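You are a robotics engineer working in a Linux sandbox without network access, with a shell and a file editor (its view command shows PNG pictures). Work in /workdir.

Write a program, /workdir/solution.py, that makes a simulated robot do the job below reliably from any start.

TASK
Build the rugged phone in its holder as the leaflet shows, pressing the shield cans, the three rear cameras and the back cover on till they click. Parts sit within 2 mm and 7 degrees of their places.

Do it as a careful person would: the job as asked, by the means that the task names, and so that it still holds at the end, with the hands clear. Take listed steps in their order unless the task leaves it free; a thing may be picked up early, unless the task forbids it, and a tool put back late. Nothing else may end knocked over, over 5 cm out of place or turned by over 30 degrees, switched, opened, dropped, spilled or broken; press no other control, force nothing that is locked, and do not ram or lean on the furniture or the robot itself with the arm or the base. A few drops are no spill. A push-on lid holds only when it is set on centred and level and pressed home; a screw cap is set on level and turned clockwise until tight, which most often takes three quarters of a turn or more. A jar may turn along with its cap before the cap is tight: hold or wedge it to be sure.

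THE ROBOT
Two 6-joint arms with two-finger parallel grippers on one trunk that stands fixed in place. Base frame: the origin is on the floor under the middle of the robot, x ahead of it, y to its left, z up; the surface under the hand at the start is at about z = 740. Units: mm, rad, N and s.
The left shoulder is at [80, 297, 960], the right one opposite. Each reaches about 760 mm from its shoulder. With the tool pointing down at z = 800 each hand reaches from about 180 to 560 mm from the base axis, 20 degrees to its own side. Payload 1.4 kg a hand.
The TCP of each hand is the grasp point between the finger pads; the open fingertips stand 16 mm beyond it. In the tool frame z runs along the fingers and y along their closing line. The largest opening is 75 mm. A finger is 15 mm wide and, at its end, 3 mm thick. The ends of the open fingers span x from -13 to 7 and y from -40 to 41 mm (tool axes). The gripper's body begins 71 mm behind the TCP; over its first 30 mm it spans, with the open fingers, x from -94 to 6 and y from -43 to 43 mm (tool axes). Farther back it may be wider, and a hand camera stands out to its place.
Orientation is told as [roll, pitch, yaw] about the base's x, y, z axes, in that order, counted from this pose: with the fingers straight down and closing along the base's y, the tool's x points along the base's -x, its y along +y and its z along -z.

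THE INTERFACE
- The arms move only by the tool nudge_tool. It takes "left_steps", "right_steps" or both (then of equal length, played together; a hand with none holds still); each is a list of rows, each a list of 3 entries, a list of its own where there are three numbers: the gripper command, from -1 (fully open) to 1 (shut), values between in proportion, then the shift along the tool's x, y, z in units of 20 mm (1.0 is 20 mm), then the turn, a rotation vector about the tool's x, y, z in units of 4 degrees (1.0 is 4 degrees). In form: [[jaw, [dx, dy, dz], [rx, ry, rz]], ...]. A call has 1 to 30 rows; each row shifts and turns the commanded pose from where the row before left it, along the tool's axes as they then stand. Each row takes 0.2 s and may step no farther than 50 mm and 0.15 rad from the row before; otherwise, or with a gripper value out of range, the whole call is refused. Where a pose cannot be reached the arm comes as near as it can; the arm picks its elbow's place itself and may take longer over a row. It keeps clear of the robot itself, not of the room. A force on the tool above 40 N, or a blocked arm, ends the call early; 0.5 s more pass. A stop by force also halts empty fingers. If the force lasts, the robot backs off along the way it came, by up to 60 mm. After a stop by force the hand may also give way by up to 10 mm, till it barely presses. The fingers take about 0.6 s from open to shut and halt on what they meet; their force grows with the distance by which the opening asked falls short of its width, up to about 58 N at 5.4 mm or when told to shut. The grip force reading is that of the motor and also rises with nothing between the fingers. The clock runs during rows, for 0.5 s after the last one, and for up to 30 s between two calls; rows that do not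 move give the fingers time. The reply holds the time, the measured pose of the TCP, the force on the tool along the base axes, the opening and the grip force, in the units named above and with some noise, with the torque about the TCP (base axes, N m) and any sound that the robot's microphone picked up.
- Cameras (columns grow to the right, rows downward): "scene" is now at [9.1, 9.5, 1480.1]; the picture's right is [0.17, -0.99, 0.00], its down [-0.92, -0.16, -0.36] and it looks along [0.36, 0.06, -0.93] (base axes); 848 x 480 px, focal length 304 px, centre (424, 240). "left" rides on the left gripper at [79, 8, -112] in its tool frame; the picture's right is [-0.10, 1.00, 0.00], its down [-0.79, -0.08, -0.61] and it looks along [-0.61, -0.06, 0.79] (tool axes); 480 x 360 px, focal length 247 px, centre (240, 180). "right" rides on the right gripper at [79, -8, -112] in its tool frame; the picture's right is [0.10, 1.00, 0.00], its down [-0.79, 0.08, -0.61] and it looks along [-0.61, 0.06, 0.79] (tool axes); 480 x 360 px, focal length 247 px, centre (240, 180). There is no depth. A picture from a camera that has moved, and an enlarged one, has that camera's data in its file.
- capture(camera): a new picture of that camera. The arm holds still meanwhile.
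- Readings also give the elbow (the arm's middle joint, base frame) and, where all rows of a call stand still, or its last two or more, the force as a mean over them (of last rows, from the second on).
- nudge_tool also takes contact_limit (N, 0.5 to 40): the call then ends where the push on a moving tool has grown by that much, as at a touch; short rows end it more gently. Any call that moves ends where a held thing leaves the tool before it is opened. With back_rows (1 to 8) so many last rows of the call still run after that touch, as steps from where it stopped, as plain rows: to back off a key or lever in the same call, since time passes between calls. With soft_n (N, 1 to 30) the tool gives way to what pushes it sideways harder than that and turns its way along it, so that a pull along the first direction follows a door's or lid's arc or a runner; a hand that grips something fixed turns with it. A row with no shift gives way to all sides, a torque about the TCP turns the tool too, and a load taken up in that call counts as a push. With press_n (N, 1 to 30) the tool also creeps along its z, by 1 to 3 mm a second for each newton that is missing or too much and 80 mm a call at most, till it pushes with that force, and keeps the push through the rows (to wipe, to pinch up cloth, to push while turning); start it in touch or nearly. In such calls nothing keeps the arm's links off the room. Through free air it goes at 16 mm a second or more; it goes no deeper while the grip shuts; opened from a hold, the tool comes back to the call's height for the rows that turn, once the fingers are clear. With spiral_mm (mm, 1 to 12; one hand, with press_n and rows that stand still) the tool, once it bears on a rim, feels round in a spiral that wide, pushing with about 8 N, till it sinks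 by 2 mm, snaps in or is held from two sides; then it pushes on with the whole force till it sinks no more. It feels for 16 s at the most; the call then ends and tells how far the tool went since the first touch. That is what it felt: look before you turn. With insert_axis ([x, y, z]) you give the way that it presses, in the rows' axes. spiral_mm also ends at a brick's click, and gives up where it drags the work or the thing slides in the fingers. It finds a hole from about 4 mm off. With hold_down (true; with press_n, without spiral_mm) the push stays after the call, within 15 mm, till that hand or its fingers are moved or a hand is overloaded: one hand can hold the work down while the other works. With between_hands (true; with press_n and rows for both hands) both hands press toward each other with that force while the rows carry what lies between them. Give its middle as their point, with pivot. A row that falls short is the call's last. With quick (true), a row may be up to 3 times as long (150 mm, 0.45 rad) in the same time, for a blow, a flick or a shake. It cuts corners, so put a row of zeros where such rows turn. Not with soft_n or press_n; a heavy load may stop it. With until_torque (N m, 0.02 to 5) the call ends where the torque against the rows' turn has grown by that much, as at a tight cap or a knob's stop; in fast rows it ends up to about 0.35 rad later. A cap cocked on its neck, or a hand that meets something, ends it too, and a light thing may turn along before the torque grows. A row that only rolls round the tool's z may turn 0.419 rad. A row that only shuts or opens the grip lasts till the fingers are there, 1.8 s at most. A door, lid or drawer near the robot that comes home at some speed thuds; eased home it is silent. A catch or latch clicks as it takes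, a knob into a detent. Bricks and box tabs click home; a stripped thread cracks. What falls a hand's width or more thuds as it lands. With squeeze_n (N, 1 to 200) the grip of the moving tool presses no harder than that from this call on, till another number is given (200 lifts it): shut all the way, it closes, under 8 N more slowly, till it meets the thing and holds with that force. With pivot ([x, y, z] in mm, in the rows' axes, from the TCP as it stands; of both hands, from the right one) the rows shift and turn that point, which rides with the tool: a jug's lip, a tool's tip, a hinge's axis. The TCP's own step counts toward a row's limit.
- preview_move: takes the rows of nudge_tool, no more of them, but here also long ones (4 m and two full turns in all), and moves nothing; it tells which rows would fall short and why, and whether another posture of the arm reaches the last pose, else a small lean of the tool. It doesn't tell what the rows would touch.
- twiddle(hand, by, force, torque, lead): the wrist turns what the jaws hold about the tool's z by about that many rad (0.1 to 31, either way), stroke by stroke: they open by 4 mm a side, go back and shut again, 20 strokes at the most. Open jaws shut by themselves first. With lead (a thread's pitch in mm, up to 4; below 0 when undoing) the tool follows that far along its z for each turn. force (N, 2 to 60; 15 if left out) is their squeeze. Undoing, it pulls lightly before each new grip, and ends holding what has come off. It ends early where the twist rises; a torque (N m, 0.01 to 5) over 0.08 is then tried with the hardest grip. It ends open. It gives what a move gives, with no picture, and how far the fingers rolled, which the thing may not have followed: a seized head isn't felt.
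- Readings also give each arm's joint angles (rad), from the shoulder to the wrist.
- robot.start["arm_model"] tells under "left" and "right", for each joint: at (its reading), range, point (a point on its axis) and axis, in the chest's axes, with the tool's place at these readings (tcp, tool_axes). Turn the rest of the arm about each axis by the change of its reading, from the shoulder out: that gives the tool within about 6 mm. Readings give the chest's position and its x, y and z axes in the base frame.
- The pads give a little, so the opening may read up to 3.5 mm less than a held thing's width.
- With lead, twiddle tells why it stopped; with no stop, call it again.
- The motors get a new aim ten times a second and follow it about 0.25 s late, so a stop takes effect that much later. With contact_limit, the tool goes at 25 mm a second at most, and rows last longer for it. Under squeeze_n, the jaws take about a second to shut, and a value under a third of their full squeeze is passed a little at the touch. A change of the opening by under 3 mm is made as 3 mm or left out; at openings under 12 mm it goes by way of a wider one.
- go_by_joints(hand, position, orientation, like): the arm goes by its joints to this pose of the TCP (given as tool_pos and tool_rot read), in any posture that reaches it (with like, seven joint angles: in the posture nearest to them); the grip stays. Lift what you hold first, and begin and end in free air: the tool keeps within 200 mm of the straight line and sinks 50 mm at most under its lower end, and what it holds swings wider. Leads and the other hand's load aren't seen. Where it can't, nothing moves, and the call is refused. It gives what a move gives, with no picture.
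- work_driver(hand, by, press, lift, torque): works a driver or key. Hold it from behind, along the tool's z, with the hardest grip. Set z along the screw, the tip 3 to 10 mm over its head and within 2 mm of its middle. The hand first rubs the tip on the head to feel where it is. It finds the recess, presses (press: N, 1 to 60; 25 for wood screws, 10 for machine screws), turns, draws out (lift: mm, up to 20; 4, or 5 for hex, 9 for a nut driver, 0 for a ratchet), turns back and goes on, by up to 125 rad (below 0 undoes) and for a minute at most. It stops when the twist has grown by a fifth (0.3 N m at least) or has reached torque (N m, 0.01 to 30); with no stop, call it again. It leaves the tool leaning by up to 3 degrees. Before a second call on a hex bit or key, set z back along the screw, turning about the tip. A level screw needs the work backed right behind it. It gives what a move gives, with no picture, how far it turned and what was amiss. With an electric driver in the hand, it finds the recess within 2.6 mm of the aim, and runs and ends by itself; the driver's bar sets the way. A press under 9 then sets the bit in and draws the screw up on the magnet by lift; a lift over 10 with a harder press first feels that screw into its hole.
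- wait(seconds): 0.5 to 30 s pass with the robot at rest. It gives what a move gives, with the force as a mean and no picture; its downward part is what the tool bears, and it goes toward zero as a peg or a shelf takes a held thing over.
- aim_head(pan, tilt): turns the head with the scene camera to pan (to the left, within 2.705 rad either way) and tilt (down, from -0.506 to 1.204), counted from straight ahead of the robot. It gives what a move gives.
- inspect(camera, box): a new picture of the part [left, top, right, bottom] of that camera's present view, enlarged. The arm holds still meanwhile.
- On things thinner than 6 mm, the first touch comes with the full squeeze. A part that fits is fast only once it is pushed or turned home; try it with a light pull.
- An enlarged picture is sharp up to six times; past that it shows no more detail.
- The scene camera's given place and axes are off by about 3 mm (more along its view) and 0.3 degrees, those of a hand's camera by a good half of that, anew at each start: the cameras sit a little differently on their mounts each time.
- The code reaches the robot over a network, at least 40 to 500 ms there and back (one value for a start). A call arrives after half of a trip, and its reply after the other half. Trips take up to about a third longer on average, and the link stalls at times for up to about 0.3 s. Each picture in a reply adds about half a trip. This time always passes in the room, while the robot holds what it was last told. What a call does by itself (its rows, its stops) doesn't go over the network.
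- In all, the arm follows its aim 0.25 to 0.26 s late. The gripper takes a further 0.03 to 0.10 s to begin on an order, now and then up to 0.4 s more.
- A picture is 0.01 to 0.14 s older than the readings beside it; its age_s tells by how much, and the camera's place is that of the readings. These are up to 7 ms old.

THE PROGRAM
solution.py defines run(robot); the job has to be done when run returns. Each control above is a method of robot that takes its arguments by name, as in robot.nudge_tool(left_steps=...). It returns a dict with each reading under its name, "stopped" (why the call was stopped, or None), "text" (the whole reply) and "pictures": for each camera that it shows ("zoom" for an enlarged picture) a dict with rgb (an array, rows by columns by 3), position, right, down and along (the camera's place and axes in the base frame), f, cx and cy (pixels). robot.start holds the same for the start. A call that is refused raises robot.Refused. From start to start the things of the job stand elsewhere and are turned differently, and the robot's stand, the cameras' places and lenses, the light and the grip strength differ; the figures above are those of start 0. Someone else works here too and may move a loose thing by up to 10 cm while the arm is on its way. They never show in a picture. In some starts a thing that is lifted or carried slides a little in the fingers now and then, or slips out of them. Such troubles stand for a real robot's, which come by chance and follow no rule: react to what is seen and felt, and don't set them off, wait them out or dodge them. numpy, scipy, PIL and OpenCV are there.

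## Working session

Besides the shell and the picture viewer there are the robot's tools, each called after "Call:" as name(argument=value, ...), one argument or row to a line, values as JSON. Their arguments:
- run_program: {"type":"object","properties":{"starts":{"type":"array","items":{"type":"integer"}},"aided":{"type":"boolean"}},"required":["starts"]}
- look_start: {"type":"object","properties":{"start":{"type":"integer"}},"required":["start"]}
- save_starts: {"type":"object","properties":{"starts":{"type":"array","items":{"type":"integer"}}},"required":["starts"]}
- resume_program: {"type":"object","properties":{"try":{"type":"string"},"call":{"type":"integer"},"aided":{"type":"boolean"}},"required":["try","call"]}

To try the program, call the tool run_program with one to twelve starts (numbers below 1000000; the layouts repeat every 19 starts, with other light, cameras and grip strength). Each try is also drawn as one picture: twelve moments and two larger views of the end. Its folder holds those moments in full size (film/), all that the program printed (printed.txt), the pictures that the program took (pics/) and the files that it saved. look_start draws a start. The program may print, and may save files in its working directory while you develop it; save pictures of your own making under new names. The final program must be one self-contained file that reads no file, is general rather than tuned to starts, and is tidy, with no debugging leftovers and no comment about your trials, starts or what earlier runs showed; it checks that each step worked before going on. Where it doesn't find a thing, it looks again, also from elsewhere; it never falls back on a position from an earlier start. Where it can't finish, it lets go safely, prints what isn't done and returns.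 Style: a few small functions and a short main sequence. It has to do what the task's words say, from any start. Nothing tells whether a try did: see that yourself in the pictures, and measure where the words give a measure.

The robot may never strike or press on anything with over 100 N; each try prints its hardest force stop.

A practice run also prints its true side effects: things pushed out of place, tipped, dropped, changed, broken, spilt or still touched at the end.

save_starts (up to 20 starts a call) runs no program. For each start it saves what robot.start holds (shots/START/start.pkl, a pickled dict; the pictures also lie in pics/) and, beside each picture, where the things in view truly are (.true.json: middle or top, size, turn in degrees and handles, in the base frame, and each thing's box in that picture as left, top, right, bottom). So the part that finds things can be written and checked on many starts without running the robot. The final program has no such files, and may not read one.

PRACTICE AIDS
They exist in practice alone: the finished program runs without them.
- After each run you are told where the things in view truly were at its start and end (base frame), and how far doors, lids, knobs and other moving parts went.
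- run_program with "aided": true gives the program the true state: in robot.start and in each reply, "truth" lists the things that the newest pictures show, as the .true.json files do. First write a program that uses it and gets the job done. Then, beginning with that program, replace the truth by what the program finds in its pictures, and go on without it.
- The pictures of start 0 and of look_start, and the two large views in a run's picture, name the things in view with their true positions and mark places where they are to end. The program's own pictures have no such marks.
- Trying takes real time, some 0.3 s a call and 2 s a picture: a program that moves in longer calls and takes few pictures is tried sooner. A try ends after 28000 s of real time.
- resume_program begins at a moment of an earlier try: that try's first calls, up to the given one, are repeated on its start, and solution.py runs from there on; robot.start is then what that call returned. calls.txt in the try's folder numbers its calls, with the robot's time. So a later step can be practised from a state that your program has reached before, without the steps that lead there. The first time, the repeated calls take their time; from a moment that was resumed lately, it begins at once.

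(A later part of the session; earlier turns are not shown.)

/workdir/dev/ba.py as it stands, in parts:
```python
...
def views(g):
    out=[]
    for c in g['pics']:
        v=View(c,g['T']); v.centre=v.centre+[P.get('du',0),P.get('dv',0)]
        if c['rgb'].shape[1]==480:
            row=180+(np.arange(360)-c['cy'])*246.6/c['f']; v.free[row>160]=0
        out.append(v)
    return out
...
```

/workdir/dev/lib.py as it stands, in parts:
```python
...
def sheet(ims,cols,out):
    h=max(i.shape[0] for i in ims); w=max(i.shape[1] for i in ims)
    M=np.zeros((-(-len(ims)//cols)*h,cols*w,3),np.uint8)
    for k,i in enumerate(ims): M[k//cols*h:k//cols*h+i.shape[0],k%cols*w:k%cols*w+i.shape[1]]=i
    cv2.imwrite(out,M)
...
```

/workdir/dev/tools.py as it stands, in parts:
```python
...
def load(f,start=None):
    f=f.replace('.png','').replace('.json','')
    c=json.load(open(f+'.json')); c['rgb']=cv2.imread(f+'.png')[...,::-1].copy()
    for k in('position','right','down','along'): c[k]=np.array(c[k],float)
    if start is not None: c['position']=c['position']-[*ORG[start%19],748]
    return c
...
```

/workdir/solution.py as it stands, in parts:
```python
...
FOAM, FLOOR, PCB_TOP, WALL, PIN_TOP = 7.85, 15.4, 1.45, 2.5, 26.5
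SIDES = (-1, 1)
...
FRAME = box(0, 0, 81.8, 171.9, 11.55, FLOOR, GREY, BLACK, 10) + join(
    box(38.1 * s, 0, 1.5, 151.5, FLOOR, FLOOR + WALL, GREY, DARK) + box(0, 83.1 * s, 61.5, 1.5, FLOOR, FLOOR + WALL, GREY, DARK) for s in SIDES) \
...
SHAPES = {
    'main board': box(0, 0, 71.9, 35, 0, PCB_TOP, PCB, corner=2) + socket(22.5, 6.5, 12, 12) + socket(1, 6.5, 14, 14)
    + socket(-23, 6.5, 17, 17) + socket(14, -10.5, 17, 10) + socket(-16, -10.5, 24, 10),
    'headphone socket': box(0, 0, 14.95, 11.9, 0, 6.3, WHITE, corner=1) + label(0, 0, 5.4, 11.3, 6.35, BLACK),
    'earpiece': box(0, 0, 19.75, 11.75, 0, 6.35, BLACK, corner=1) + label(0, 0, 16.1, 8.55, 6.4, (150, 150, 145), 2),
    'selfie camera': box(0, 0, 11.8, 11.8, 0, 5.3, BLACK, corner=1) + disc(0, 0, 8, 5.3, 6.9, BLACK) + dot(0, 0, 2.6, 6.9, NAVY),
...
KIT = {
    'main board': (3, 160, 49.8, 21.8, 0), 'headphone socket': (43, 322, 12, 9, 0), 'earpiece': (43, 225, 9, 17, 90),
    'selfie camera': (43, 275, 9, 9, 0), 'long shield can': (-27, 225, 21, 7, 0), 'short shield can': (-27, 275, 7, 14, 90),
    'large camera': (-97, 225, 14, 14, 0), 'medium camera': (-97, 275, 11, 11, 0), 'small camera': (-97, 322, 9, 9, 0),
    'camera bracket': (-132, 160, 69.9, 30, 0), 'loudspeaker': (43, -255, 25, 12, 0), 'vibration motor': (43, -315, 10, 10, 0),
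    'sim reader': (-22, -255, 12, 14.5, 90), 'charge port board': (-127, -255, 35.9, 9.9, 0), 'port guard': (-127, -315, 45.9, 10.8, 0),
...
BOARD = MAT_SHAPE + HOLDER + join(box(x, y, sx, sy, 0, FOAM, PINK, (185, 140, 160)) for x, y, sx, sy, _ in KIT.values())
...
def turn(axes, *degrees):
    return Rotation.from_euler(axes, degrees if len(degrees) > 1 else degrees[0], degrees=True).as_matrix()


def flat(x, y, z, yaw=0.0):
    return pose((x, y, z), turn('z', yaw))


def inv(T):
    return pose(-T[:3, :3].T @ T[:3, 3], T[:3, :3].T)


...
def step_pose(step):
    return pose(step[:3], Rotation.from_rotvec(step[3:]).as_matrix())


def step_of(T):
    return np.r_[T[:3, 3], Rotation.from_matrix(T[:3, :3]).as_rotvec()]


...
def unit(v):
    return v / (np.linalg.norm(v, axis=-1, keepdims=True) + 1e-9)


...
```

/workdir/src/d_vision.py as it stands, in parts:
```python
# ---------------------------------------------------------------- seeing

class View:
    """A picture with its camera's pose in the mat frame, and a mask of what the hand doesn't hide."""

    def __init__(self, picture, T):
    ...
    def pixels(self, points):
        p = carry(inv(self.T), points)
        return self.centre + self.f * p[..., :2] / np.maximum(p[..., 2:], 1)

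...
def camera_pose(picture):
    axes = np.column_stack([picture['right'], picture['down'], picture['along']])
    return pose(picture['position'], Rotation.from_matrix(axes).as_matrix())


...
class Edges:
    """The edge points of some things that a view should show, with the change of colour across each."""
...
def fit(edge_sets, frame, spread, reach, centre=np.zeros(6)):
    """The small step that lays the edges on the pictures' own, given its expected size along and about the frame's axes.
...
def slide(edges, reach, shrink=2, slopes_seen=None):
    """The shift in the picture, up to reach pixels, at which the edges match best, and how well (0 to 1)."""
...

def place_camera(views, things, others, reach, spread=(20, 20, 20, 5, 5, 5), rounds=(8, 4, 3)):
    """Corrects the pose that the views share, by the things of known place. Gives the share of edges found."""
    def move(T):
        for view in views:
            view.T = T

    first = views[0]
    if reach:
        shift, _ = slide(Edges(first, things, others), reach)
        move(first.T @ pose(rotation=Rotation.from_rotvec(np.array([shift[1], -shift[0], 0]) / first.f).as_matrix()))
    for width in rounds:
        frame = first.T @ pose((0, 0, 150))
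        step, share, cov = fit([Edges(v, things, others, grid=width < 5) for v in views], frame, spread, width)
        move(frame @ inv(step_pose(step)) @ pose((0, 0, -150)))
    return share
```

```bash
cd /workdir && cat > src/e_arm.py <<'EOF'


# ---------------------------------------------------------------- arms
# A hand's pose has its origin between the ends of the fingers, y along the closing line, z up the fingers and
# x away from its camera.

UPRIGHT = np.diag([-1.0, 1.0, -1.0])
TIPS = pose((2, 0, 16), UPRIGHT)
JOINTS = [0, 1, 3, 4, 5, 6]
STIFFNESS = np.array([80, 80, 80, 10, 10, 10]) * 1000.0
FRICTION = np.array([0.005, 0.013, 0.008, 0.006, 0.007, 0.003])
SLACK = 0.0025
# A finger's sections: height, the far edge's x and the thickness.
FINGER = np.array([[0, 5, 3.2], [20, 25, 7.5], [60, 67, 24], [75, 80, 27]])


def hand_pose(p, yaw, tilt):
    return pose(p, turn('yz', -tilt, yaw))


class Chain:
    """The joints and links of one arm, in the base frame."""

    def __init__(self, start, side):
        model, chest = start['arm_model'][side], np.array(start['chest position'])
        self.at, self.range = np.array(model['at'])[JOINTS], np.array(model['range'])[JOINTS].T + [[0.02], [-0.02]]
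        self.points, self.axes = np.array(model['point'])[JOINTS] + chest, unit(np.array(model['axis'])[JOINTS])
        self.home = pose(model['tcp'] + chest, Rotation.from_matrix(np.transpose(model['tool_axes'])).as_matrix()) @ TIPS

    def forward(self, q):
        """The hand's poses and Jacobians for rows of joint angles."""
        q = np.atleast_2d(q)
        spins = Rotation.from_rotvec(((q - self.at)[..., None] * self.axes).reshape(-1, 3)).as_matrix().reshape(-1, 6, 3, 3)
        T, axes, points = np.tile(np.eye(4), (len(q), 1, 1)), np.zeros((len(q), 6, 3)), np.zeros((len(q), 6, 3))
        for j in range(6):
            axes[:, j], points[:, j] = T[:, :3, :3] @ self.axes[j], T[:, :3, :3] @ self.points[j] + T[:, :3, 3]
            T[:, :3, :3] = T[:, :3, :3] @ spins[:, j]
            T[:, :3, 3] = points[:, j] - T[:, :3, :3] @ self.points[j]
        T = T @ self.home
        return T, np.concatenate([np.cross(axes, T[:, None, :3, 3] - points), axes], 2).mT

    def inverse(self, T, q=None, rounds=20):
        """Joint angles for the hand's poses, and by how many mm each falls short."""
        T, scale = np.reshape(T, (-1, 4, 4)), np.array([1, 1, 1, 200, 200, 200])
        if q is None:
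            bearing = np.arctan2(*(T[:, :2, 3] - self.points[0, :2]).T[::-1])
            roll = (np.arctan2(-T[:, 0, 1], T[:, 1, 1]) - bearing + np.pi) % (2 * np.pi) - np.pi
            q = np.c_[-bearing, np.tile([0.8, 1.3, 1.0, 1.57], (len(T), 1)), roll]
        for _ in range(rounds):
            now, J = self.forward(q)
            gap = scale * np.c_[T[:, :3, 3] - now[:, :3, 3], Rotation.from_matrix(T[:, :3, :3] @ now[:, :3, :3].mT).as_rotvec()]
            J = J * scale[:, None]
            step = np.linalg.solve(J.mT @ J + 4 * np.eye(6), J.mT @ gap[..., None])[..., 0]
            q = np.clip(q + step / np.maximum(1, np.abs(step).max(1, keepdims=True) / 0.3), *self.range)
        return q, np.linalg.norm(gap, axis=1)


class Arm(Chain):
    """One arm: its readings, what has been learnt about their errors, and moves that allow for its friction."""

    def __init__(self, robot, side):
        super().__init__(robot.start, side)
        self.robot, self.side, self.jaw = robot, side, 75.0
        # The readings' errors: six joint offsets, the sag of three joints under load, and the mat's place and turn.
        self.errors, self.cov = np.zeros(13), np.diag(np.r_[[0.04] * 6, [0.015] * 3, 8, 8, 6, 0.01] ** 2)
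        # How far each joint trails its command: whichever way it moves, and on top of that against its motion.
        self.drag, self.drag_cov = np.c_[np.zeros(6), FRICTION], np.tile(np.diag([0.005, 0.002]) ** 2, (6, 1, 1))
        self.q = np.array(robot.start[side + '_joint angles'])[JOINTS]
        self.turret = self.q[0]
        self.note(robot.start)
        self.aim, self.command = self.reading, self.q
        self.camera = self.mount = inv(self.reading) @ camera_pose(robot.start['pictures'][side])

    def note(self, reply):
        """Takes in the readings of a reply."""
        self.reply, self.width, self.force = reply, reply[self.side + '_width'], np.array(reply[self.side + '_force'])
        axes = Rotation.from_euler('xyz', reply[self.side + '_tool_rot']).as_matrix() @ UPRIGHT
        self.read(pose(reply[self.side + '_tool_pos'], axes) @ TIPS, np.array(reply[self.side + '_joint angles'])[JOINTS])

    def read(self, T, near):
        q = self.inverse(T, near, 2)[0][0]
        moved, self.reading, self.q = np.abs(q - self.q).sum(), T, q
        self.turret = np.clip(self.turret, q[0] - SLACK, q[0] + SLACK)
        self.cov[:6, :6] += np.eye(6) * 0.002 ** 2 * min(moved, 1)
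        self.drag_cov[:, 0, 0] += np.array([0.001, 0.004, 0.004, 0.004, 0.003, 0.001]) ** 2 * moved ** 2

    def offsets(self, q, errors):
        return errors[:6] + np.r_[0, errors[6:9], 0, 0] * self.forward(q)[1][:, 2] / 300

    def pose(self, change=0):
        """Where the hand truly is, in the mat frame."""
        errors = self.errors + change
        q = np.r_[self.turret, self.q[1:]] + self.offsets(self.q, errors)
        return inv(flat(*errors[9:12], np.degrees(errors[12]))) @ self.forward(q)[0][0]

    def angles(self, targets):
        """What the joints read with the hand at poses in the mat frame, and by how many mm each falls short."""
        q, short = self.inverse(flat(*self.errors[9:12], np.degrees(self.errors[12])) @ targets)
        return q - self.offsets(q - self.errors[:6], self.errors), short

    def learn(self, seen, cov):
        """Corrects the errors by the camera's pose as a picture shows it."""
        ahead = self.mount @ pose((0, 0, FOCUS))
        back = inv(self.pose() @ ahead)
        H = np.transpose([step_of(back @ self.pose(d * 1e-5) @ ahead) / 1e-5 for d in np.eye(13)])
        gain = self.cov @ H.T @ np.linalg.inv(H @ self.cov @ H.T + cov)
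        self.errors = self.errors + gain @ step_of(back @ seen @ pose((0, 0, FOCUS)))
        self.cov = self.cov - gain @ H @ self.cov
        self.cov = (self.cov + self.cov.T) / 2

    def send(self, commands, **options):
        """Moves through the commanded joint angles, one row each."""
        rows = []
        for aim in self.forward(np.clip(commands, *self.range))[0]:
            step = step_of(TIPS @ inv(self.aim) @ aim @ inv(TIPS))
            parts = int(max(np.linalg.norm(step[:3]) / 45, np.linalg.norm(step[3:]) / 0.14)) + 1
            for k in range(parts, 0, -1):
                step = step_of(TIPS @ inv(self.aim) @ aim @ inv(TIPS)) / k
                rows.append([float(np.clip(1 - self.jaw / 37.5, -1, 1)), list(step[:3] / 20), list(np.degrees(step[3:]) / 4)])
                self.aim = aim if k == 1 else self.aim @ inv(TIPS) @ step_pose(step) @ TIPS
        self.command = commands[-1]
        for first in range(0, len(rows), 30):
            self.note(self.robot.nudge_tool(**{self.side + '_steps': rows[first:first + 30]}, **options))
            if self.reply['stopped']:
                return self.reply['stopped']

    def trailed(self, way):
        """Learns from how far the joints have stayed behind after a free move the given ways."""
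        H = np.c_[np.ones(6), way]
        PH = np.einsum('jab,jb->ja', self.drag_cov, H)
        gain = PH / ((PH * H).sum(1) + 0.0025 ** 2)[:, None]
        self.drag += gain * (self.command - self.q - (self.drag * H).sum(1))[:, None]
        self.drag_cov -= gain[:, :, None] * PH[:, None]

    def rise(self, q):
        """Joint steps that raise the fingertips by 1 mm, with every joint in motion so that none sticks."""
        J = self.forward(q)[1][0]
        return np.linalg.solve(np.vstack([J[:3], np.eye(6)[[0, 2, 5]]]), [0, 0, 1, 0.0008, -0.0016, 0.0006])

    def descent(self, q, heights):
        """Commands that come down to the joint angles through the given heights above them."""
        up = self.rise(q)
        q = q - np.r_[SLACK, np.zeros(5)]
        return q + self.drag[:, 0] - self.drag[:, 1] * np.sign(up) + np.outer(heights, up)

    def come_down(self, target, height=20, before=(), free=True):
        """Comes straight down to a pose from above it."""
        q = self.angles(target)[0][0]
        stopped = self.send([*before, *self.descent(q, height * np.array([1, 1, 0.6, 0.3, 0.12, 0.04, 0, 0]))])
        if free and not stopped:
            self.trailed(-np.sign(self.rise(q)))
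        return stopped

    def lift(self, height):
        """Goes straight up."""
        up = self.rise(self.q)
        stopped = self.send(self.q + self.drag[:, 0] + self.drag[:, 1] * np.sign(up) + np.outer([3, 8, *[height] * 2], up))
        if not stopped:
            self.trailed(np.sign(up))

    def travel(self, target, height=20):
        """Goes over to a pose, by way of the point above it."""
        q = self.angles(target)[0][0]
        ends = np.array([self.command, self.descent(q, [height])[0]])
        places = self.forward(ends)[0][:, :3, 3]
        count = int(max(np.linalg.norm(places[1] - places[0]) / 22, np.abs(ends[1] - ends[0]).max() / 0.09)) + 2
        share = (1 - np.cos(np.pi * np.arange(1, count) / count))[:, None] / 2
        path = ends[0] + share * (ends[1] - ends[0])
        poses = self.forward(path)[0]
        poses[:, :3, 3] = places[0] + share * (places[1] - places[0])
        return self.come_down(target, height, self.inverse(poses, path, 6)[0])

    def grip(self, jaw, **options):
        self.jaw = jaw
        self.send([self.command] * 2, **options)

    def view(self, box=None):
        """A new picture of the hand's camera, or of a part of its view, with the fingers masked."""
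        if box is None:
            picture = self.robot.capture(camera=self.side)['pictures'][self.side]
        else:
            picture = self.robot.inspect(camera=self.side, box=[float(b) for b in box])['pictures']['zoom']
        self.read(camera_pose(picture) @ inv(self.camera), self.q)
        view = View(picture, self.mount)
        for s in SIDES:
            corners = np.array([[(x, s * (self.width / 2 + y), z) for x in (-5.3, far) for y in (-0.2, thick + 1)] for z, far, thick in FINGER])
            for k in range(len(FINGER) - 1):
                outline = cv2.convexHull(np.rint(view.pixels(corners[k:k + 2].reshape(-1, 3))).astype(np.int32))
                cv2.fillConvexPoly(view.free, outline, 0)
        view.free[max(0, int(view.pixels(np.array([-5, 40, 66]))[1])):] = 0
        view.free = cv2.erode(view.free, np.ones((7, 7), np.uint8))
        view.T = self.pose() @ self.mount
        return view
EOF
python3 - <<'EOF'
import re
s=open('/workdir/src/d_vision.py').read()
i=s.index('def place_camera')
s=s[:i]+'''def place_camera(views, things, others, reach, spread=(20, 20, 20, 5, 5, 5), rounds=(8, 4, 3)):
    """Corrects the pose that the views share, by the things of known place.

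    Gives the share of their edges that is found, and the covariance of the point in focus.
    """
    def move(T):
        for view in views:
            view.T = T

    first = views[0]
    if reach:
        shift, _ = slide(Edges(first, things, others), reach)
        move(first.T @ pose(rotation=Rotation.from_rotvec(np.array([shift[1], -shift[0], 0]) / first.f).as_matrix()))
    for width in rounds:
        frame = first.T @ pose((0, 0, FOCUS))
        step, share, cov = fit([Edges(v, things, others, grid=width < 5) for v in views], frame, spread, width)
        move(frame @ inv(step_pose(step)) @ pose((0, 0, -FOCUS)))
    return share, cov
'''
s=s.replace('# ---------------------------------------------------------------- seeing\n','# ---------------------------------------------------------------- seeing\n\nFOCUS = 150\n\n')
open('/workdir/src/d_vision.py','w').write(s)
EOF
cat > dev/e9.py <<'EOF'
import pickle
ORG={0:(410,86),1:(560,-64),2:(510,-14),3:(410,-14),4:(460,86),5:(460,86),6:(510,-14),7:(460,86),8:(460,36),9:(510,86),10:(410,86),11:(460,-14),12:(560,136),13:(410,86),14:(510,36),15:(510,-14),16:(460,36),17:(510,136),18:(510,86)}
np.set_printoptions(precision=2,suppress=True,linewidth=160)
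def kit_things(skip=()):
    return [(BOARD,np.eye(4)),(FRAME,np.eye(4))]+[(SHAPES[n],flat(k[0],k[1],FOAM,k[4])) for n,k in KIT.items() if n in SHAPES and n not in skip and n!='camera bracket']
def run(robot):
    t={x['name']:x for x in robot.start['truth']}
    k=[n for n in ('earpiece','main board','loudspeaker','charging coil','sim reader','large camera','port guard') if n in t][0]
    O=np.array(t[k]['centre'])-[*KIT[k][:2],0]; O[2]=748
    arms=[Arm(robot,'left'),Arm(robot,'right')]; th=kit_things(); log=[]
    for A in arms: A.errors[9:12]=O
    def look(A,tag,reach=0,zoom=None,**kw):
        vs=[A.view()]+[A.view(z) for z in zoom or ()]
        T0=vs[0].T
        for v in vs: v.T=T0
        sh,cov=place_camera(vs[:2],th,[],reach,rounds=(10,6,4,3) if reach else (6,3,3))
        d=step_of(inv(T0@inv(A.mount))@vs[0].T@inv(A.mount))*[1,1,1,57,57,57]
        if sh>.45: A.learn(vs[0].T,4*cov+np.diag([.05,.05,.05,.0003,.0003,.0003])**2)
        print(A.side[0],tag,round(sh,2),d,'sd',np.sqrt(np.diag(cov))[:3],'at',A.pose()[:3,3],'F',A.force)
        log.append(dict(tag=tag,side=A.side,views=[dict(rgb=v.rgb.astype(np.uint8),f=v.f,centre=v.centre,free=v.free,T=v.T) for v in vs],mount=A.mount,width=A.width,hand=A.pose(),sh=sh,q=A.q,cmd=A.command,**kw))
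    def park(A): A.travel(hand_pose(np.array([250,400 if A.side=='left' else -400,950])-O,0,0))
    park(arms[1])
    for A in arms:
        s=1 if A.side=='left' else -1
        A.travel(hand_pose((20,20*s,90),0,10)); look(A,'first',60)
        A.travel(hand_pose((-10,40*s,50),-60*s,5)); look(A,'second',20)
        A.travel(hand_pose((-75,85*s,45),0,0)); 
        look(A,'tips',10,[(150,85,330,220),(140,115,220,175),(260,110,340,170)])
        A.jaw=0
        for tilt in (-10,0,15,30):
            T=hand_pose((0,-10,30),0,tilt); A.travel(T); look(A,'hover',0,[(160,70,320,190)],tilt=tilt)
            r=A.come_down(hand_pose((0,-10,FLOOR-3),0,tilt),free=False); look(A,'touch',0,[(160,70,320,190)],tilt=tilt)
            A.lift(20); print('   lifted',A.pose()[:3,3],r,(A.drag.T*1000).round().tolist())
        A.travel(hand_pose((0,-10,30),0,10)); r=A.come_down(hand_pose((0,-10,FLOOR-3),0,10),free=False)
        q=A.command; J=A.forward(A.q)[1][0]
        for F in (10,20,30,36):
            r=A.send([q-J[2]*(F-5)/STIFFNESS,q-J[2]*F/STIFFNESS]+[q-J[2]*F/STIFFNESS]*2); print('   press',F,r,A.pose()[:3,3],A.force,((A.command-A.q)*1000).round())
            if r: break
        look(A,'pressed',0,[(160,70,320,190)])
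        A.send([q-J[2]*F/STIFFNESS for F in (25,15,5,0)]); print('   eased',A.pose()[:3,3],A.force,((A.command-A.q)*1000).round())
        drag=A.drag.copy(); A.lift(20); print('   lifted',A.pose()[:3,3],((A.command-A.q)*1000).round()); A.drag=drag.copy()
        A.come_down(hand_pose((0,-10,30),0,10),free=False); print('   down',A.pose()[:3,3],((A.command-A.q)*1000).round())
        tool=A.forward(A.command)[0][0]@inv(TIPS)
        r=robot.go_by_joints(hand=A.side,position=list(tool[:3,3]+[0,0,20]),orientation=list(Rotation.from_matrix(tool[:3,:3]@UPRIGHT).as_euler('xyz')))
        A.note(r); A.aim=pose((0,0,20))@tool@TIPS; print('   gbj',A.pose()[:3,3],r['stopped'])
        A.come_down(hand_pose((0,-10,30),0,10),free=False); print('   down',A.pose()[:3,3],((A.command-A.q)*1000).round())
        A.jaw=75; A.lift(40); park(A)
    pickle.dump(log,open('log.pkl','wb'))
EOF
cat src/[a-e]_*.py dev/e9.py > solution.py; python3 -c "
exec(open('solution.py').read())"
```

```text
(no output)
```

Call:
run_program(
  starts=[8,16],
  aided=true,
)

```text
start 8: the program ran to its end; ended at 211 s after 106 calls; force stops 1, the hardest at 40 N; side effects: none; picture: runs/015_start8/film.png
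truly, at the start (base frame, mm): earpiece middle [503.0, 261.0, 759.0], turned 0.0 degrees; selfie camera middle [503.0, 311.0, 759.0], turned -90.0 degrees; headphone socket middle [503.0, 358.0, 759.0], turned -90.0 degrees; loudspeaker middle [503.0, -219.0, 759.0], turned -90.0 degrees; sim reader middle [438.0, -219.0, 759.0], turned 0.0 degrees; antenna strip middle [448.0, -279.0, 759.0], turned -90.0 degrees; antenna strip middle [403.0, -279.0, 759.0], turned -90.0 degrees; main board middle [463.0, 196.0, 758.0], turned -90.0 degrees; camera bracket middle [299.0, 296.0, 751.0], turned -106.0 degrees; charge port board middle [333.0, -219.0, 758.0], turned -90.0 degrees; port guard middle [333.0, -279.0, 759.0], turned -90.0 degrees; flat battery middle [473.0, -132.0, 760.0], turned -90.0 degrees; charging coil middle [338.0, -134.0, 758.0], turned -90.0 degrees; long shield can middle [433.0, 261.0, 758.0], turned -90.0 degrees; short shield can middle [433.0, 311.0, 758.0], turned 0.0 degrees; large camera middle [363.0, 261.0, 760.0], turned -90.0 degrees
truly, at the end (base frame, mm): earpiece middle [503.0, 261.0, 759.0], turned 0.0 degrees; loudspeaker middle [503.0, -219.0, 759.0], turned -90.0 degrees; vibration motor middle [503.0, -279.0, 759.0], turned -90.0 degrees; sim reader middle [438.0, -219.0, 759.0], turned 0.0 degrees; antenna strip middle [448.0, -279.0, 759.0], turned -90.0 degrees; antenna strip middle [403.0, -279.0, 759.0], turned -90.0 degrees; main board middle [463.0, 196.0, 758.0], turned -90.0 degrees; camera bracket middle [299.0, 296.0, 751.0], turned -106.0 degrees; charge port board middle [333.0, -219.0, 758.0], turned -90.0 degrees; port guard middle [333.0, -279.0, 759.0], turned -90.0 degrees; flat battery middle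 [473.0, -132.0, 760.0], turned -90.0 degrees; charging coil middle [338.0, -134.0, 758.0], turned -90.0 degrees; long shield can middle [433.0, 261.0, 758.0], turned -90.0 degrees; large camera middle [363.0, 261.0, 760.0], turned -90.0 degrees; medium camera middle [363.0, 311.0, 760.0], turned -90.0 degrees; small camera middle [363.0, 358.0, 760.0], turned -90.0 degrees
.83 [-0.69  3.93 -3.22  1.47 -1.54 -2.62] sd [0.14 0.12 0.15] at [ 11.27 -27.21  80.66] F [-1.8  0.   0.3]
r second 0.78 [ 2.7   2.39 -0.88  0.06  0.19 -0.18] sd [0.11 0.16 0.15] at [ -8.04 -37.77  47.09] F [-3.9 -2.2 -0.6]
r tips 0.82 [ 4.64 -5.38  1.53 -0.09 -0.28 -0.4 ] sd [0.07 0.09 0.12] at [-69.6  -89.42  48.2 ] F [-0.5  0.9  1.4]
r hover 0.39 [ 0.47 -3.12 -0.89  0.08  1.05 -0.02] sd [0.05 0.05 0.12] at [-15.35 -32.23  16.  ] F [0.  1.1 1.2]
r touch 0.52 [-0.83 -0.97  0.39 -0.83  0.29 -0.63] sd [0.1  0.07 0.19] at [-19.4  -37.79  12.86] F [ 1.1 -1.2  5.9]
   lifted [-18.94 -40.69  32.72] None [[-2.0, 35.0, -73.0, 39.0, -16.0, -0.0], [6.0, 4.0, 27.0, 16.0, 8.0, 5.0]]
r hover 0.75 [-1.49  0.56 -0.36  0.28  0.02  0.6 ] sd [0.04 0.03 0.09] at [-25.51 -28.97  21.6 ] F [0.9 1.  0.9]
r touch 0.63 [ 1.21  0.19  0.65 -0.58 -0.12 -0.31] sd [0.05 0.03 0.11] at [-23.11 -29.32  15.45] F [ 0.2 -0.5  2.8]
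   lifted [-21.3  -28.11  35.31] None [[-2.0, 17.0, -44.0, 26.0, -13.0, -1.0], [5.0, 3.0, 26.0, 17.0, 8.0, 5.0]]
r hover 0.81 [ 1.25  1.03  0.66  0.3  -0.19  0.42] sd [0.02 0.02 0.05] at [  0.86 -12.15  22.56] F [ 1.1 -0.3  0.9]
r touch 0.69 [ 0.5  -0.36  0.22 -0.18  0.19 -0.14] sd [0.04 0.02 0.07] at [  1.44 -11.48  14.85] F [2.4 2.8 1.9]
   lifted [  2.92 -11.28  37.1 ] None [[-2.0, -9.0, -14.0, 9.0, -12.0, -1.0], [6.0, 4.0, 22.0, 14.0, 9.0, 5.0]]
r hover 0.82 [0.07 0.17 1.85 0.18 0.06 0.29] sd [0.03 0.02 0.05] at [  0.76 -11.34  33.04] F [0.8 0.5 0. ]
r touch 0.78 [ 0.44 -0.55  0.15  0.03 -0.09  0.02] sd [0.02 0.01 0.05] at [  2.72 -11.18  17.01] F [-1.3  0.2  2.8]
   lifted [  2.94 -10.83  35.28] None [[-3.0, -11.0, -8.0, 6.0, -14.0, -0.0], [5.0, 5.0, 21.0, 14.0, 9.0, 5.0]]
   press 10 None [ -0.19 -13.01  14.56] [-0.6 -0.2 12.2] [ -3.  91.  -8.  -6. -13.  -3.]
   press 20 None [ -1.13 -13.7   13.06] [-2.4 -2.2 21.9] [ -2. 134.  52. -40.  -5.   1.]
   press 30 stopped in row 4 (right hand): the arm was blocked (hand on something outside); the commanded pose is now the measured one [ -1.15 -12.09  15.29] [6.5 3.7 5.1] [ -1. 193.  96. -60.  11.   2.]
r pressed 0.59 [ 1.19 -0.41 -1.88 -0.47  0.5  -0.76] sd [0.04 0.03 0.1 ] at [  1.33 -12.3   13.81] F [6.5 3.7 5.1]
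   eased [ 28.76   9.95 117.  ] [-0.7 -0.4 -0.4] [  2. 125. 172. -98.   6.  -2.]
   lifted [ 34.91  15.18 237.37] [ 18. 133.  50.  -4.  48.  14.]
   down [ 19.24   9.3  117.67] [  0. 132.  86. -41.  36.  10.]
   gbj [ 4.12 -8.76 54.06] None
   down [  3.07 -12.49  30.81] [ -2.   3.  10. -13. -11.  -5.]

start 16: the program ran to its end; ended at 162 s after 105 calls; force stops 1, the hardest at 44 N; side effects: none; picture: runs/015_start16/film.png
truly, at the start (base frame, mm): earpiece middle [503.0, 261.0, 759.0], turned 0.0 degrees; selfie camera middle [503.0, 311.0, 759.0], turned -90.0 degrees; headphone socket middle [503.0, 358.0, 759.0], turned -90.0 degrees; loudspeaker middle [503.0, -219.0, 759.0], turned -90.0 degrees; vibration motor middle [503.0, -279.0, 759.0], turned -90.0 degrees; sim reader middle [438.0, -219.0, 759.0], turned 0.0 degrees; antenna strip middle [448.0, -279.0, 759.0], turned -90.0 degrees; antenna strip middle [403.0, -279.0, 759.0], turned -90.0 degrees; main board middle [463.0, 196.0, 758.0], turned -90.0 degrees; camera bracket middle [284.0, 375.0, 751.0], turned 47.0 degrees; charge port board middle [333.0, -219.0, 758.0], turned -90.0 degrees; port guard middle [333.0, -279.0, 759.0], turned -90.0 degrees; flat battery middle [473.0, -132.0, 760.0], turned -90.0 degrees; charging coil middle [338.0, -134.0, 758.0], turned -90.0 degrees; long shield can middle [433.0, 261.0, 758.0], turned -90.0 degrees; short shield can middle [433.0, 311.0, 758.0], turned 0.0 degrees
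truly, at the end (base frame, mm): earpiece middle [503.0, 261.0, 759.0], turned 0.0 degrees; headphone socket middle [503.0, 358.0, 759.0], turned -90.0 degrees; vibration motor middle [503.0, -279.0, 759.0], turned -90.0 degrees; antenna strip middle [448.0, -279.0, 759.0], turned -90.0 degrees; main board middle [463.0, 196.0, 758.0], turned -90.0 degrees; camera bracket middle [284.0, 375.0, 751.0], turned 47.0 degrees; charge port board middle [333.0, -219.0, 758.0], turned -90.0 degrees; port guard middle [333.0, -279.0, 759.0], turned -90.0 degrees; flat battery middle [473.0, -132.0, 760.0], turned -90.0 degrees; charging coil middle [338.0, -134.0, 758.0], turned -90.0 degrees; long shield can middle [433.0, 261.0, 758.0], turned -90.0 degrees; large camera middle [363.0, 261.0, 760.0], turned -90.0 degrees; medium camera middle [363.0, 311.0, 760.0], turned -90.0 degrees; rugged back cover middle [341.0, 11.0, 760.0], turned -86.0 degrees
22.72 -28.22  38.22] [-3. 16.  3. -5. -6. -3.]
r first 0.82 [ 0.27  3.99 -1.8   0.05 -1.31 -0.25] sd [0.14 0.12 0.16] at [ 13.68 -26.05  82.13] F [2.3 1.2 0.3]
r second 0.78 [ 0.14  0.77 -0.31  0.01  0.14 -0.12] sd [0.12 0.16 0.15] at [ -9.6  -41.31  50.  ] F [0.3 1.7 0.5]
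r tips 0.76 [ 1.4  -2.61  1.63  0.11 -0.3  -0.4 ] sd [0.08 0.09 0.12] at [-72.43 -87.38  48.14] F [0.2 0.5 0.7]
r hover 0.41 [ 0.04 -1.37 -0.59  0.42 -0.61 -0.78] sd [0.07 0.04 0.12] at [-14.82 -28.56  15.91] F [2.  1.3 2.4]
r touch 0.38 [ 0.62 -2.98  0.8   0.1   0.04 -0.26] sd [0.05 0.04 0.11] at [-19.09 -33.25  15.41] F [ 1.6 -0.1  6.4]
   lifted [-15.78 -32.96  46.73] None [[1.0, 19.0, -16.0, 3.0, -11.0, -1.0], [5.0, 12.0, -2.0, -0.0, 8.0, 5.0]]
r hover 0.77 [-0.59  0.25  0.2   0.11  0.2   0.26] sd [0.05 0.03 0.1 ] at [-21.48 -28.23  20.24] F [-5.8 -2.7  0.1]
r touch 0.69 [ 1.27 -0.46  0.19 -0.37  0.21 -0.28] sd [0.05 0.03 0.1 ] at [-18.73 -30.58  16.05] F [3.4 1.9 4.2]
   lifted [-20.4  -33.54  24.39] None [[1.0, -4.0, -1.0, -3.0, -10.0, 1.0], [4.0, 9.0, 7.0, 6.0, 7.0, 4.0]]
r hover 0.79 [-1.42  0.34  0.15  0.14 -0.03  0.52] sd [0.03 0.02 0.05] at [ -1.95 -12.88  24.44] F [1.2 1.1 0. ]
r touch 0.79 [ 0.97 -0.77  0.21  0.11 -0.12 -0.03] sd [0.02 0.02 0.05] at [  2.67 -10.11  18.22] F [0.2 0.8 1.7]
   lifted [ 1.89 -9.25 39.45] None [[-0.0, -10.0, -4.0, -2.0, -12.0, -1.0], [4.0, 9.0, 7.0, 6.0, 7.0, 4.0]]
r hover 0.8 [-0.64  1.29  0.57  0.03  0.03  0.41] sd [0.03 0.02 0.05] at [  0.74 -10.3   31.59] F [-0.7 -0.1 -0.3]
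r touch 0.57 [ 1.63  0.24 -0.31 -0.32 -0.02 -0.25] sd [0.04 0.03 0.11] at [ 3.13 -7.99 18.87] F [-1.   0.1  2.1]
   lifted [ 4.59 -9.22 37.46] None [[0.0, -9.0, -4.0, 2.0, -8.0, 2.0], [4.0, 9.0, 7.0, 7.0, 8.0, 4.0]]
   press 10 None [ 1.03 -8.64 16.14] [ 3.8  3.7 14.2] [-3. 85. 23. -6.  1. -1.]
   press 20 None [ 0.3  -9.22 14.33] [-2.   0.1 22.9] [ -3. 142.  55. -11.  11.  -1.]
   press 30 stopped in row 4 (right hand): the arm was blocked (hand on something outside); the commanded pose is now the measured one [ 0.59 -7.45 17.41] [2.9 1.9 6.3] [ -1. 200. 106. -28.  32.  -1.]
r pressed 0.59 [ 1.61 -0.75 -0.74 -0.51  0.41 -0.8 ] sd [0.04 0.03 0.09] at [ 2.94 -8.34 16.38] F [2.9 1.9 6.3]
   eased [ 32.13  15.29 117.2 ] [8.1 4.9 1.6] [  5. 186.  53.  -3.  21.  -1.]
   lifted [ 40.01  19.71 259.84] [ 13. 207.  -7.  32.  32.   1.]
   down [ 28.14  15.19 153.86] [ -2. 218.  59.  -9.  17.  -5.]
   gbj [ 1.11 -6.63 48.95] None
   down [ 1.6  -9.11 30.87] [-4. 13. -0. -4. -7. -4.]
```

```bash
cd /workdir && cut -c1-210 runs/015_start8/printed.txt | head -32; cut -c1-210 runs/015_start16/printed.txt | head -28; head -30 runs/015_start8/calls.txt | cut -c1-250
```

```text
l first 0.15 [-15.21  10.94   0.42   5.93  -3.53   3.59] sd [0.45 0.32 0.58] at [20.74 23.02 88.97] F [ 1.6 -2.4  0.9]
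l second 0.74 [-3.58  5.31 -3.36 -0.6   3.91 -6.26] sd [0.18 0.2  0.22] at [-3.74 47.43 44.76] F [ 1.3 -0.5  0.9]
l tips 0.83 [ 1.61  0.62 -0.76  0.15  0.03  0.35] sd [0.1  0.1  0.14] at [-74.73  86.07  45.22] F [ 1.2 -0.9  0.6]
l hover 0.33 [ 0.97  0.69 -0.26  0.33 -2.64  0.03] sd [0.06 0.04 0.1 ] at [ 0.5   4.19 15.34] F [ 3.8 -2.   1.5]
l touch 0.78 [ 0.57  1.39  1.14 -0.19 -0.2  -0.27] sd [0.03 0.03 0.06] at [-1.97  7.78 13.05] F [ 0.9 -0.2  5. ]
   lifted [-16.85  23.7   35.51] None [[-3.0, 84.0, -159.0, 48.0, -44.0, -5.0], [3.0, 5.0, 22.0, 10.0, 1.0, 2.0]]
l hover 0.78 [ 0.78 -0.44 -0.53  0.04  0.28 -0.04] sd [0.04 0.03 0.06] at [-7.09 -0.42 24.93] F [0.7 0.4 0. ]
l touch 0.79 [ 0.14  0.7  -0.24  0.28  0.2   0.18] sd [0.03 0.03 0.05] at [-2.16 -4.84 12.39] F [ 0.3 -0.5  1.3]
   lifted [-5.86 -2.12 33.92] None [[-5.0, 114.0, -226.0, 74.0, -53.0, -4.0], [2.0, 15.0, -1.0, -0.0, 4.0, 2.0]]
l hover 0.83 [-0.64 -0.36 -0.78  0.15  0.41 -0.18] sd [0.03 0.02 0.05] at [  9.21 -16.2   31.4 ] F [ 0.  -1.3  1. ]
l touch 0.65 [ 1.24  1.25  0.1   0.61 -0.13  0.44] sd [0.06 0.02 0.1 ] at [-2.65 -4.18 13.23] F [-0.3  0.3  4. ]
   lifted [-2.82 -4.56 30.09] None [[-8.0, 64.0, -132.0, 20.0, -55.0, -0.0], [2.0, 14.0, 4.0, 3.0, 5.0, 2.0]]
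l hover 0.84 [-2.26  0.19  0.66 -0.35  0.23 -0.29] sd [0.02 0.02 0.05] at [  2.87 -14.43  32.67] F [-0.1  0.1  1.7]
l touch 0.76 [ 1.32  1.6  -0.21  0.03 -0.07  0.18] sd [0.02 0.01 0.05] at [ 0.84 -9.16 15.15] F [-1.3 -0.1  2.4]
   lifted [ 1.68 -9.8  37.28] None [[-11.0, 50.0, -91.0, -6.0, -52.0, 6.0], [3.0, 13.0, 4.0, 4.0, 7.0, 2.0]]
   press 10 None [ 0.51 -6.5  10.73] [ 2.  -2.6 12.3] [  -4.  139. -101.   39.  -43.   -2.]
   press 20 None [-1.63 -4.84  6.78] [ 1.1 -2.1 22.4] [ -4. 199. -88.  72. -27.  -5.]
   press 30 None [-4.68 -2.86 -0.48] [ 2.5 -2.9 28.6] [ -3. 246. -65.  98. -10. -10.]
   press 36 stopped in row 4 (left hand): the arm was blocked (hand on something outside); the commanded pose is now the measured one [ 0.26 -7.34 12.69] [-3.   2.4  4. ] [ -3. 312. -49. 114.   5. -13.]
l pressed 0.82 [ 0.61 -0.99  0.64 -0.11 -0.08  0.13] sd [0.02 0.02 0.04] at [ 0.7  -8.05 13.22] F [-3.   2.4  4. ]
   eased [ 45.45 -46.72 126.73] [ 1.5 -0.1 -2.6] [  -4.  315. -150.  138.  -13.   -6.]
   lifted [ 52.06 -55.35 297.05] [  -4.  375. -238.  186.  -10.    2.]
   down [ 42.38 -45.81 158.43] [  -4.  352. -162.  147.   -9.  -12.]
   gbj [ 13.55 -26.72  42.56] None
   down [ 17.67 -28.13  31.42] [-3. 12.  7. -8. -9. -4.]
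r first 0.83 [-0.69  3.93 -3.22  1.47 -1.54 -2.62] sd [0.14 0.12 0.15] at [ 11.27 -27.21  80.66] F [-1.8  0.   0.3]
r second 0.78 [ 2.7   2.39 -0.88  0.06  0.19 -0.18] sd [0.11 0.16 0.15] at [ -8.04 -37.77  47.09] F [-3.9 -2.2 -0.6]
r tips 0.82 [ 4.64 -5.38  1.53 -0.09 -0.28 -0.4 ] sd [0.07 0.09 0.12] at [-69.6  -89.42  48.2 ] F [-0.5  0.9  1.4]
r hover 0.39 [ 0.47 -3.12 -0.89  0.08  1.05 -0.02] sd [0.05 0.05 0.12] at [-15.35 -32.23  16.  ] F [0.  1.1 1.2]
r touch 0.52 [-0.83 -0.97  0.39 -0.83  0.29 -0.63] sd [0.1  0.07 0.19] at [-19.4  -37.79  12.86] F [ 1.1 -1.2  5.9]
   lifted [-18.94 -40.69  32.72] None [[-2.0, 35.0, -73.0, 39.0, -16.0, -0.0], [6.0, 4.0, 27.0, 16.0, 8.0, 5.0]]
r hover 0.75 [-1.49  0.56 -0.36  0.28  0.02  0.6 ] sd [0.04 0.03 0.09] at [-25.51 -28.97  21.6 ] F [0.9 1.  0.9]
l first 0.79 [-2.52 -7.42  2.94  0.31 -2.07  0.67] sd [0.18 0.13 0.21] at [17.77 14.76 91.35] F [ 0.8 -0.7  1.6]
l second 0.72 [-0.77  1.4   0.73  0.07  0.34  0.03] sd [0.17 0.21 0.2 ] at [-10.11  44.23  50.75] F [-0.5  0.3  1. ]
l tips 0.76 [ 0.36 -0.67  1.5  -0.05  0.03  0.26] sd [0.1  0.11 0.14] at [-74.49  84.45  45.88] F [-1.3 -0.5  1.9]
l hover 0.27 [-0.29 -0.71  1.41 -0.79 -0.51  0.08] sd [0.08 0.06 0.1 ] at [-14.84  12.09  19.8 ] F [-0.7  0.   3.9]
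l touch 0.41 [-0.22 -0.34 -0.1  -0.11 -1.21 -0.24] sd [0.05 0.04 0.09] at [-14.1   13.03  18.88] F [0.2 0.7 7.5]
   lifted [-31.36  30.82  39.46] None [[2.0, 19.0, -67.0, -34.0, -22.0, -0.0], [6.0, 12.0, 12.0, 3.0, 5.0, 4.0]]
l hover 0.76 [ 0.56 -1.24 -0.63 -0.07  0.07 -0.19] sd [0.03 0.03 0.06] at [-6.84 -0.01 18.92] F [ 4.4 -3.4  0.7]
l touch 0.76 [0.65 1.89 0.37 0.1  0.18 0.17] sd [0.03 0.03 0.06] at [-0.87 -0.4  18.51] F [-3.7  2.   2.3]
   lifted [ 5.36 -2.79 51.77] None [[3.0, -9.0, -8.0, -78.0, -27.0, 2.0], [6.0, 21.0, -26.0, -10.0, 8.0, 4.0]]
l hover 0.57 [-0.76  0.32  1.25 -0.34  0.37 -0.34] sd [0.06 0.05 0.13] at [-0.97 -7.7  28.94] F [ 1.1 -0.7  0.1]
l touch 0.78 [ 0.77 -1.79 -0.47  0.42 -0.35  0.12] sd [0.03 0.02 0.05] at [ 1.13 -6.64 19.06] F [ 1.5 -0.8  4. ]
   lifted [-7.4  -2.26 34.46] None [[2.0, -27.0, 11.0, -112.0, -20.0, 7.0], [6.0, 18.0, -18.0, -7.0, 9.0, 4.0]]
l hover 0.6 [-0.32  0.83  0.77 -0.13 -0.01 -0.12] sd [0.06 0.04 0.12] at [  1.89 -10.29  39.98] F [-0.1 -1.2  0.7]
l touch 0.76 [ 0.57 -1.77 -0.23  0.07 -0.11  0.06] sd [0.02 0.01 0.06] at [  0.43 -10.42  19.66] F [-0.2 -1.   3.8]
   lifted [-6.89 -4.99 38.14] None [[2.0, -8.0, 6.0, -124.0, -15.0, 8.0], [6.0, 16.0, -11.0, -3.0, 9.0, 5.0]]
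   press 10 None [ 0.87 -7.27 18.37] [ 3.1 -2.  14.9] [   2.   83.   10. -108.  -22.    8.]
   press 20 None [ 0.38 -6.41 16.8 ] [-0.2  0.3 23.5] [  4. 165. -13. -68.  -8.   7.]
   press 30 stopped in row 4 (left hand): the arm was blocked (hand on something outside); the commanded pose is now the measured one [ 1.03 -8.05 19.49] [ 1.9 -0.1  6.6] [  4. 237.   1. -60.   9.   5.]
l pressed 0.76 [ 0.82  2.36 -0.74 -0.12  0.26  0.35] sd [0.03 0.02 0.05] at [ 2.28 -5.87 19.18] F [ 1.9 -0.1  6.6]
   eased [ 35.62 -32.45 105.74] [-1.6  1.4 -1.8] [  5. 171.  44. -84.   2.   9.]
   lifted [ 55.03 -46.24 240.42] [  11.  120.  134. -122.   16.   13.]
   down [ 35.69 -34.5  144.13] [  -1.  195.   73. -103.   -8.    2.]
   gbj [ 21.11 -26.5   54.38] None
   down [ 22.72 -28.22  38.22] [-3. 16.  3. -5. -6. -3.]
r first 0.82 [ 0.27  3.99 -1.8   0.05 -1.31 -0.25] sd [0.14 0.12 0.16] at [ 13.68 -26.05  82.13] F [2.3 1.2 0.3]
r second 0.78 [ 0.14  0.77 -0.31  0.01  0.14 -0.12] sd [0.12 0.16 0.15] at [ -9.6  -41.31  50.  ] F [0.3 1.7 0.5]
r tips 0.76 [ 1.4  -2.61  1.63  0.11 -0.3  -0.4 ] sd [0.08 0.09 0.12] at [-72.43 -87.38  48.14] F [0.2 0.5 0.7]
r hover 0.41 [ 0.04 -1.37 -0.59  0.42 -0.61 -0.78] sd [0.07 0.04 0.12] at [-14.82 -28.56  15.91] F [2.  1.3 2.4]
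1 5.4 s nudge_tool
2 10.1 s nudge_tool
3 10.6 s capture
4 15.9 s nudge_tool
5 16.4 s capture
6 21.8 s nudge_tool
7 22.2 s capture
8 22.8 s inspect
9 23.6 s inspect
10 24.3 s inspect
11 29.4 s nudge_tool
12 29.9 s capture
13 30.5 s inspect
14 33.6 s nudge_tool
15 34.1 s capture
16 34.8 s inspect
17 37.0 s nudge_tool
18 39.9 s nudge_tool
19 40.5 s capture
20 41.2 s inspect
21 44.3 s nudge_tool
22 44.8 s capture
23 45.5 s inspect
24 47.8 s nudge_tool
25 51.7 s nudge_tool
26 52.2 s capture
27 52.9 s inspect
28 56.1 s nudge_tool
29 56.5 s capture
30 57.2 s inspect
```

```bash
cd /workdir && cat > dev/t13.py <<'EOF'
exec(open('/workdir/dev/lib.py').read())
st=pickle.load(open('shots/8/start.pkl','rb'))
C=Chain(st,'left'); print(C.at,C.range,C.points,C.axes,C.home,sep='\n')
for tilt in (-10,0,10,20):
    q,e=C.inverse(hand_pose((460,26,778),0,tilt)); print(tilt,q,e)
    J=C.forward(q)[1][0]; print('  lever',J[2], 'stiff',1/(J[2]**2/STIFFNESS).sum())
for el in np.arange(0,1,.1):
    J=C.forward([0,1,el,1,1.57,0])[1][0]; print(round(el,1),round(np.linalg.det(J)/1e6,2),end=' | ')
for s in (8,16):
  log=pickle.load(open(f'runs/015_start{s}/log.pkl','rb'))
  ims=[]
  for l in log:
    if l['tag']=='tips':
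        for v in l['views']:
            im=v['rgb'][...,::-1].copy(); c,_=cv2.findContours(1-v['free'],cv2.RETR_LIST,cv2.CHAIN_APPROX_NONE); cv2.drawContours(im,c,-1,(0,255,255),1); ims.append(im)
  if s==8: all_=ims
  else: all_+=ims
sheet(all_,4,'v/a.png')
EOF
python3 dev/t13.py
```

```text
[0.29 0.24 1.58 1.31 1.58 0.29]
[[-2.56 -1.52  0.05 -1.52  0.05 -2.04]
 [ 3.    2.04  3.03  1.52  3.09  2.04]]
[[  59.8  300.   919.1]
 [  78.9  294.2  960. ]
 [ 139.8  275.9 1216.2]
 [ 381.3  203.3 1213.6]
 [ 419.6  191.8 1139.9]
 [ 382.1  203.5 1104.3]]
[[ 0.    0.   -1.  ]
 [ 0.29  0.96  0.  ]
 [ 0.29  0.96  0.  ]
 [ 0.29  0.96  0.  ]
 [ 0.96 -0.29  0.01]
 [-0.01 -0.01  1.  ]]
[[  1.     0.    -0.01 337.45]
 [ -0.     1.    -0.01 204.95]
 [  0.01   0.01   1.   956.88]
 [  0.     0.     0.     1.  ]]
-10 [[0.52 1.52 0.1  1.52 1.48 0.52]] [27.6]
  lever [  -0.   -472.88 -209.27   38.27  -38.37    3.62] stiff 0.2749048117976338
0 [[0.55 1.26 0.57 1.31 1.57 0.55]] [0.]
  lever [  -0.   -464.45 -212.89   39.24  -24.1    -0.  ] stiff 0.2877676435050049
10 [[0.58 1.   1.07 0.93 1.67 0.58]] [0.]
  lever [  -0.   -464.99 -243.18    0.65   -7.48   -0.  ] stiff 0.29005869371219994
20 [[0.62 0.84 1.38 0.64 1.77 0.59]] [0.]
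  lever [  -0.   -464.92 -268.05  -36.46   10.69   -0.  ] stiff 0.2670655601981427
0.0 -7.66 | 0.1 -4.64 | 0.2 -1.38 | 0.3 2.04 | 0.4 5.53 | 0.5 8.99 | 0.6 12.33 | 0.7 15.48 | 0.8 18.34 | 0.9 20.84 | 
```

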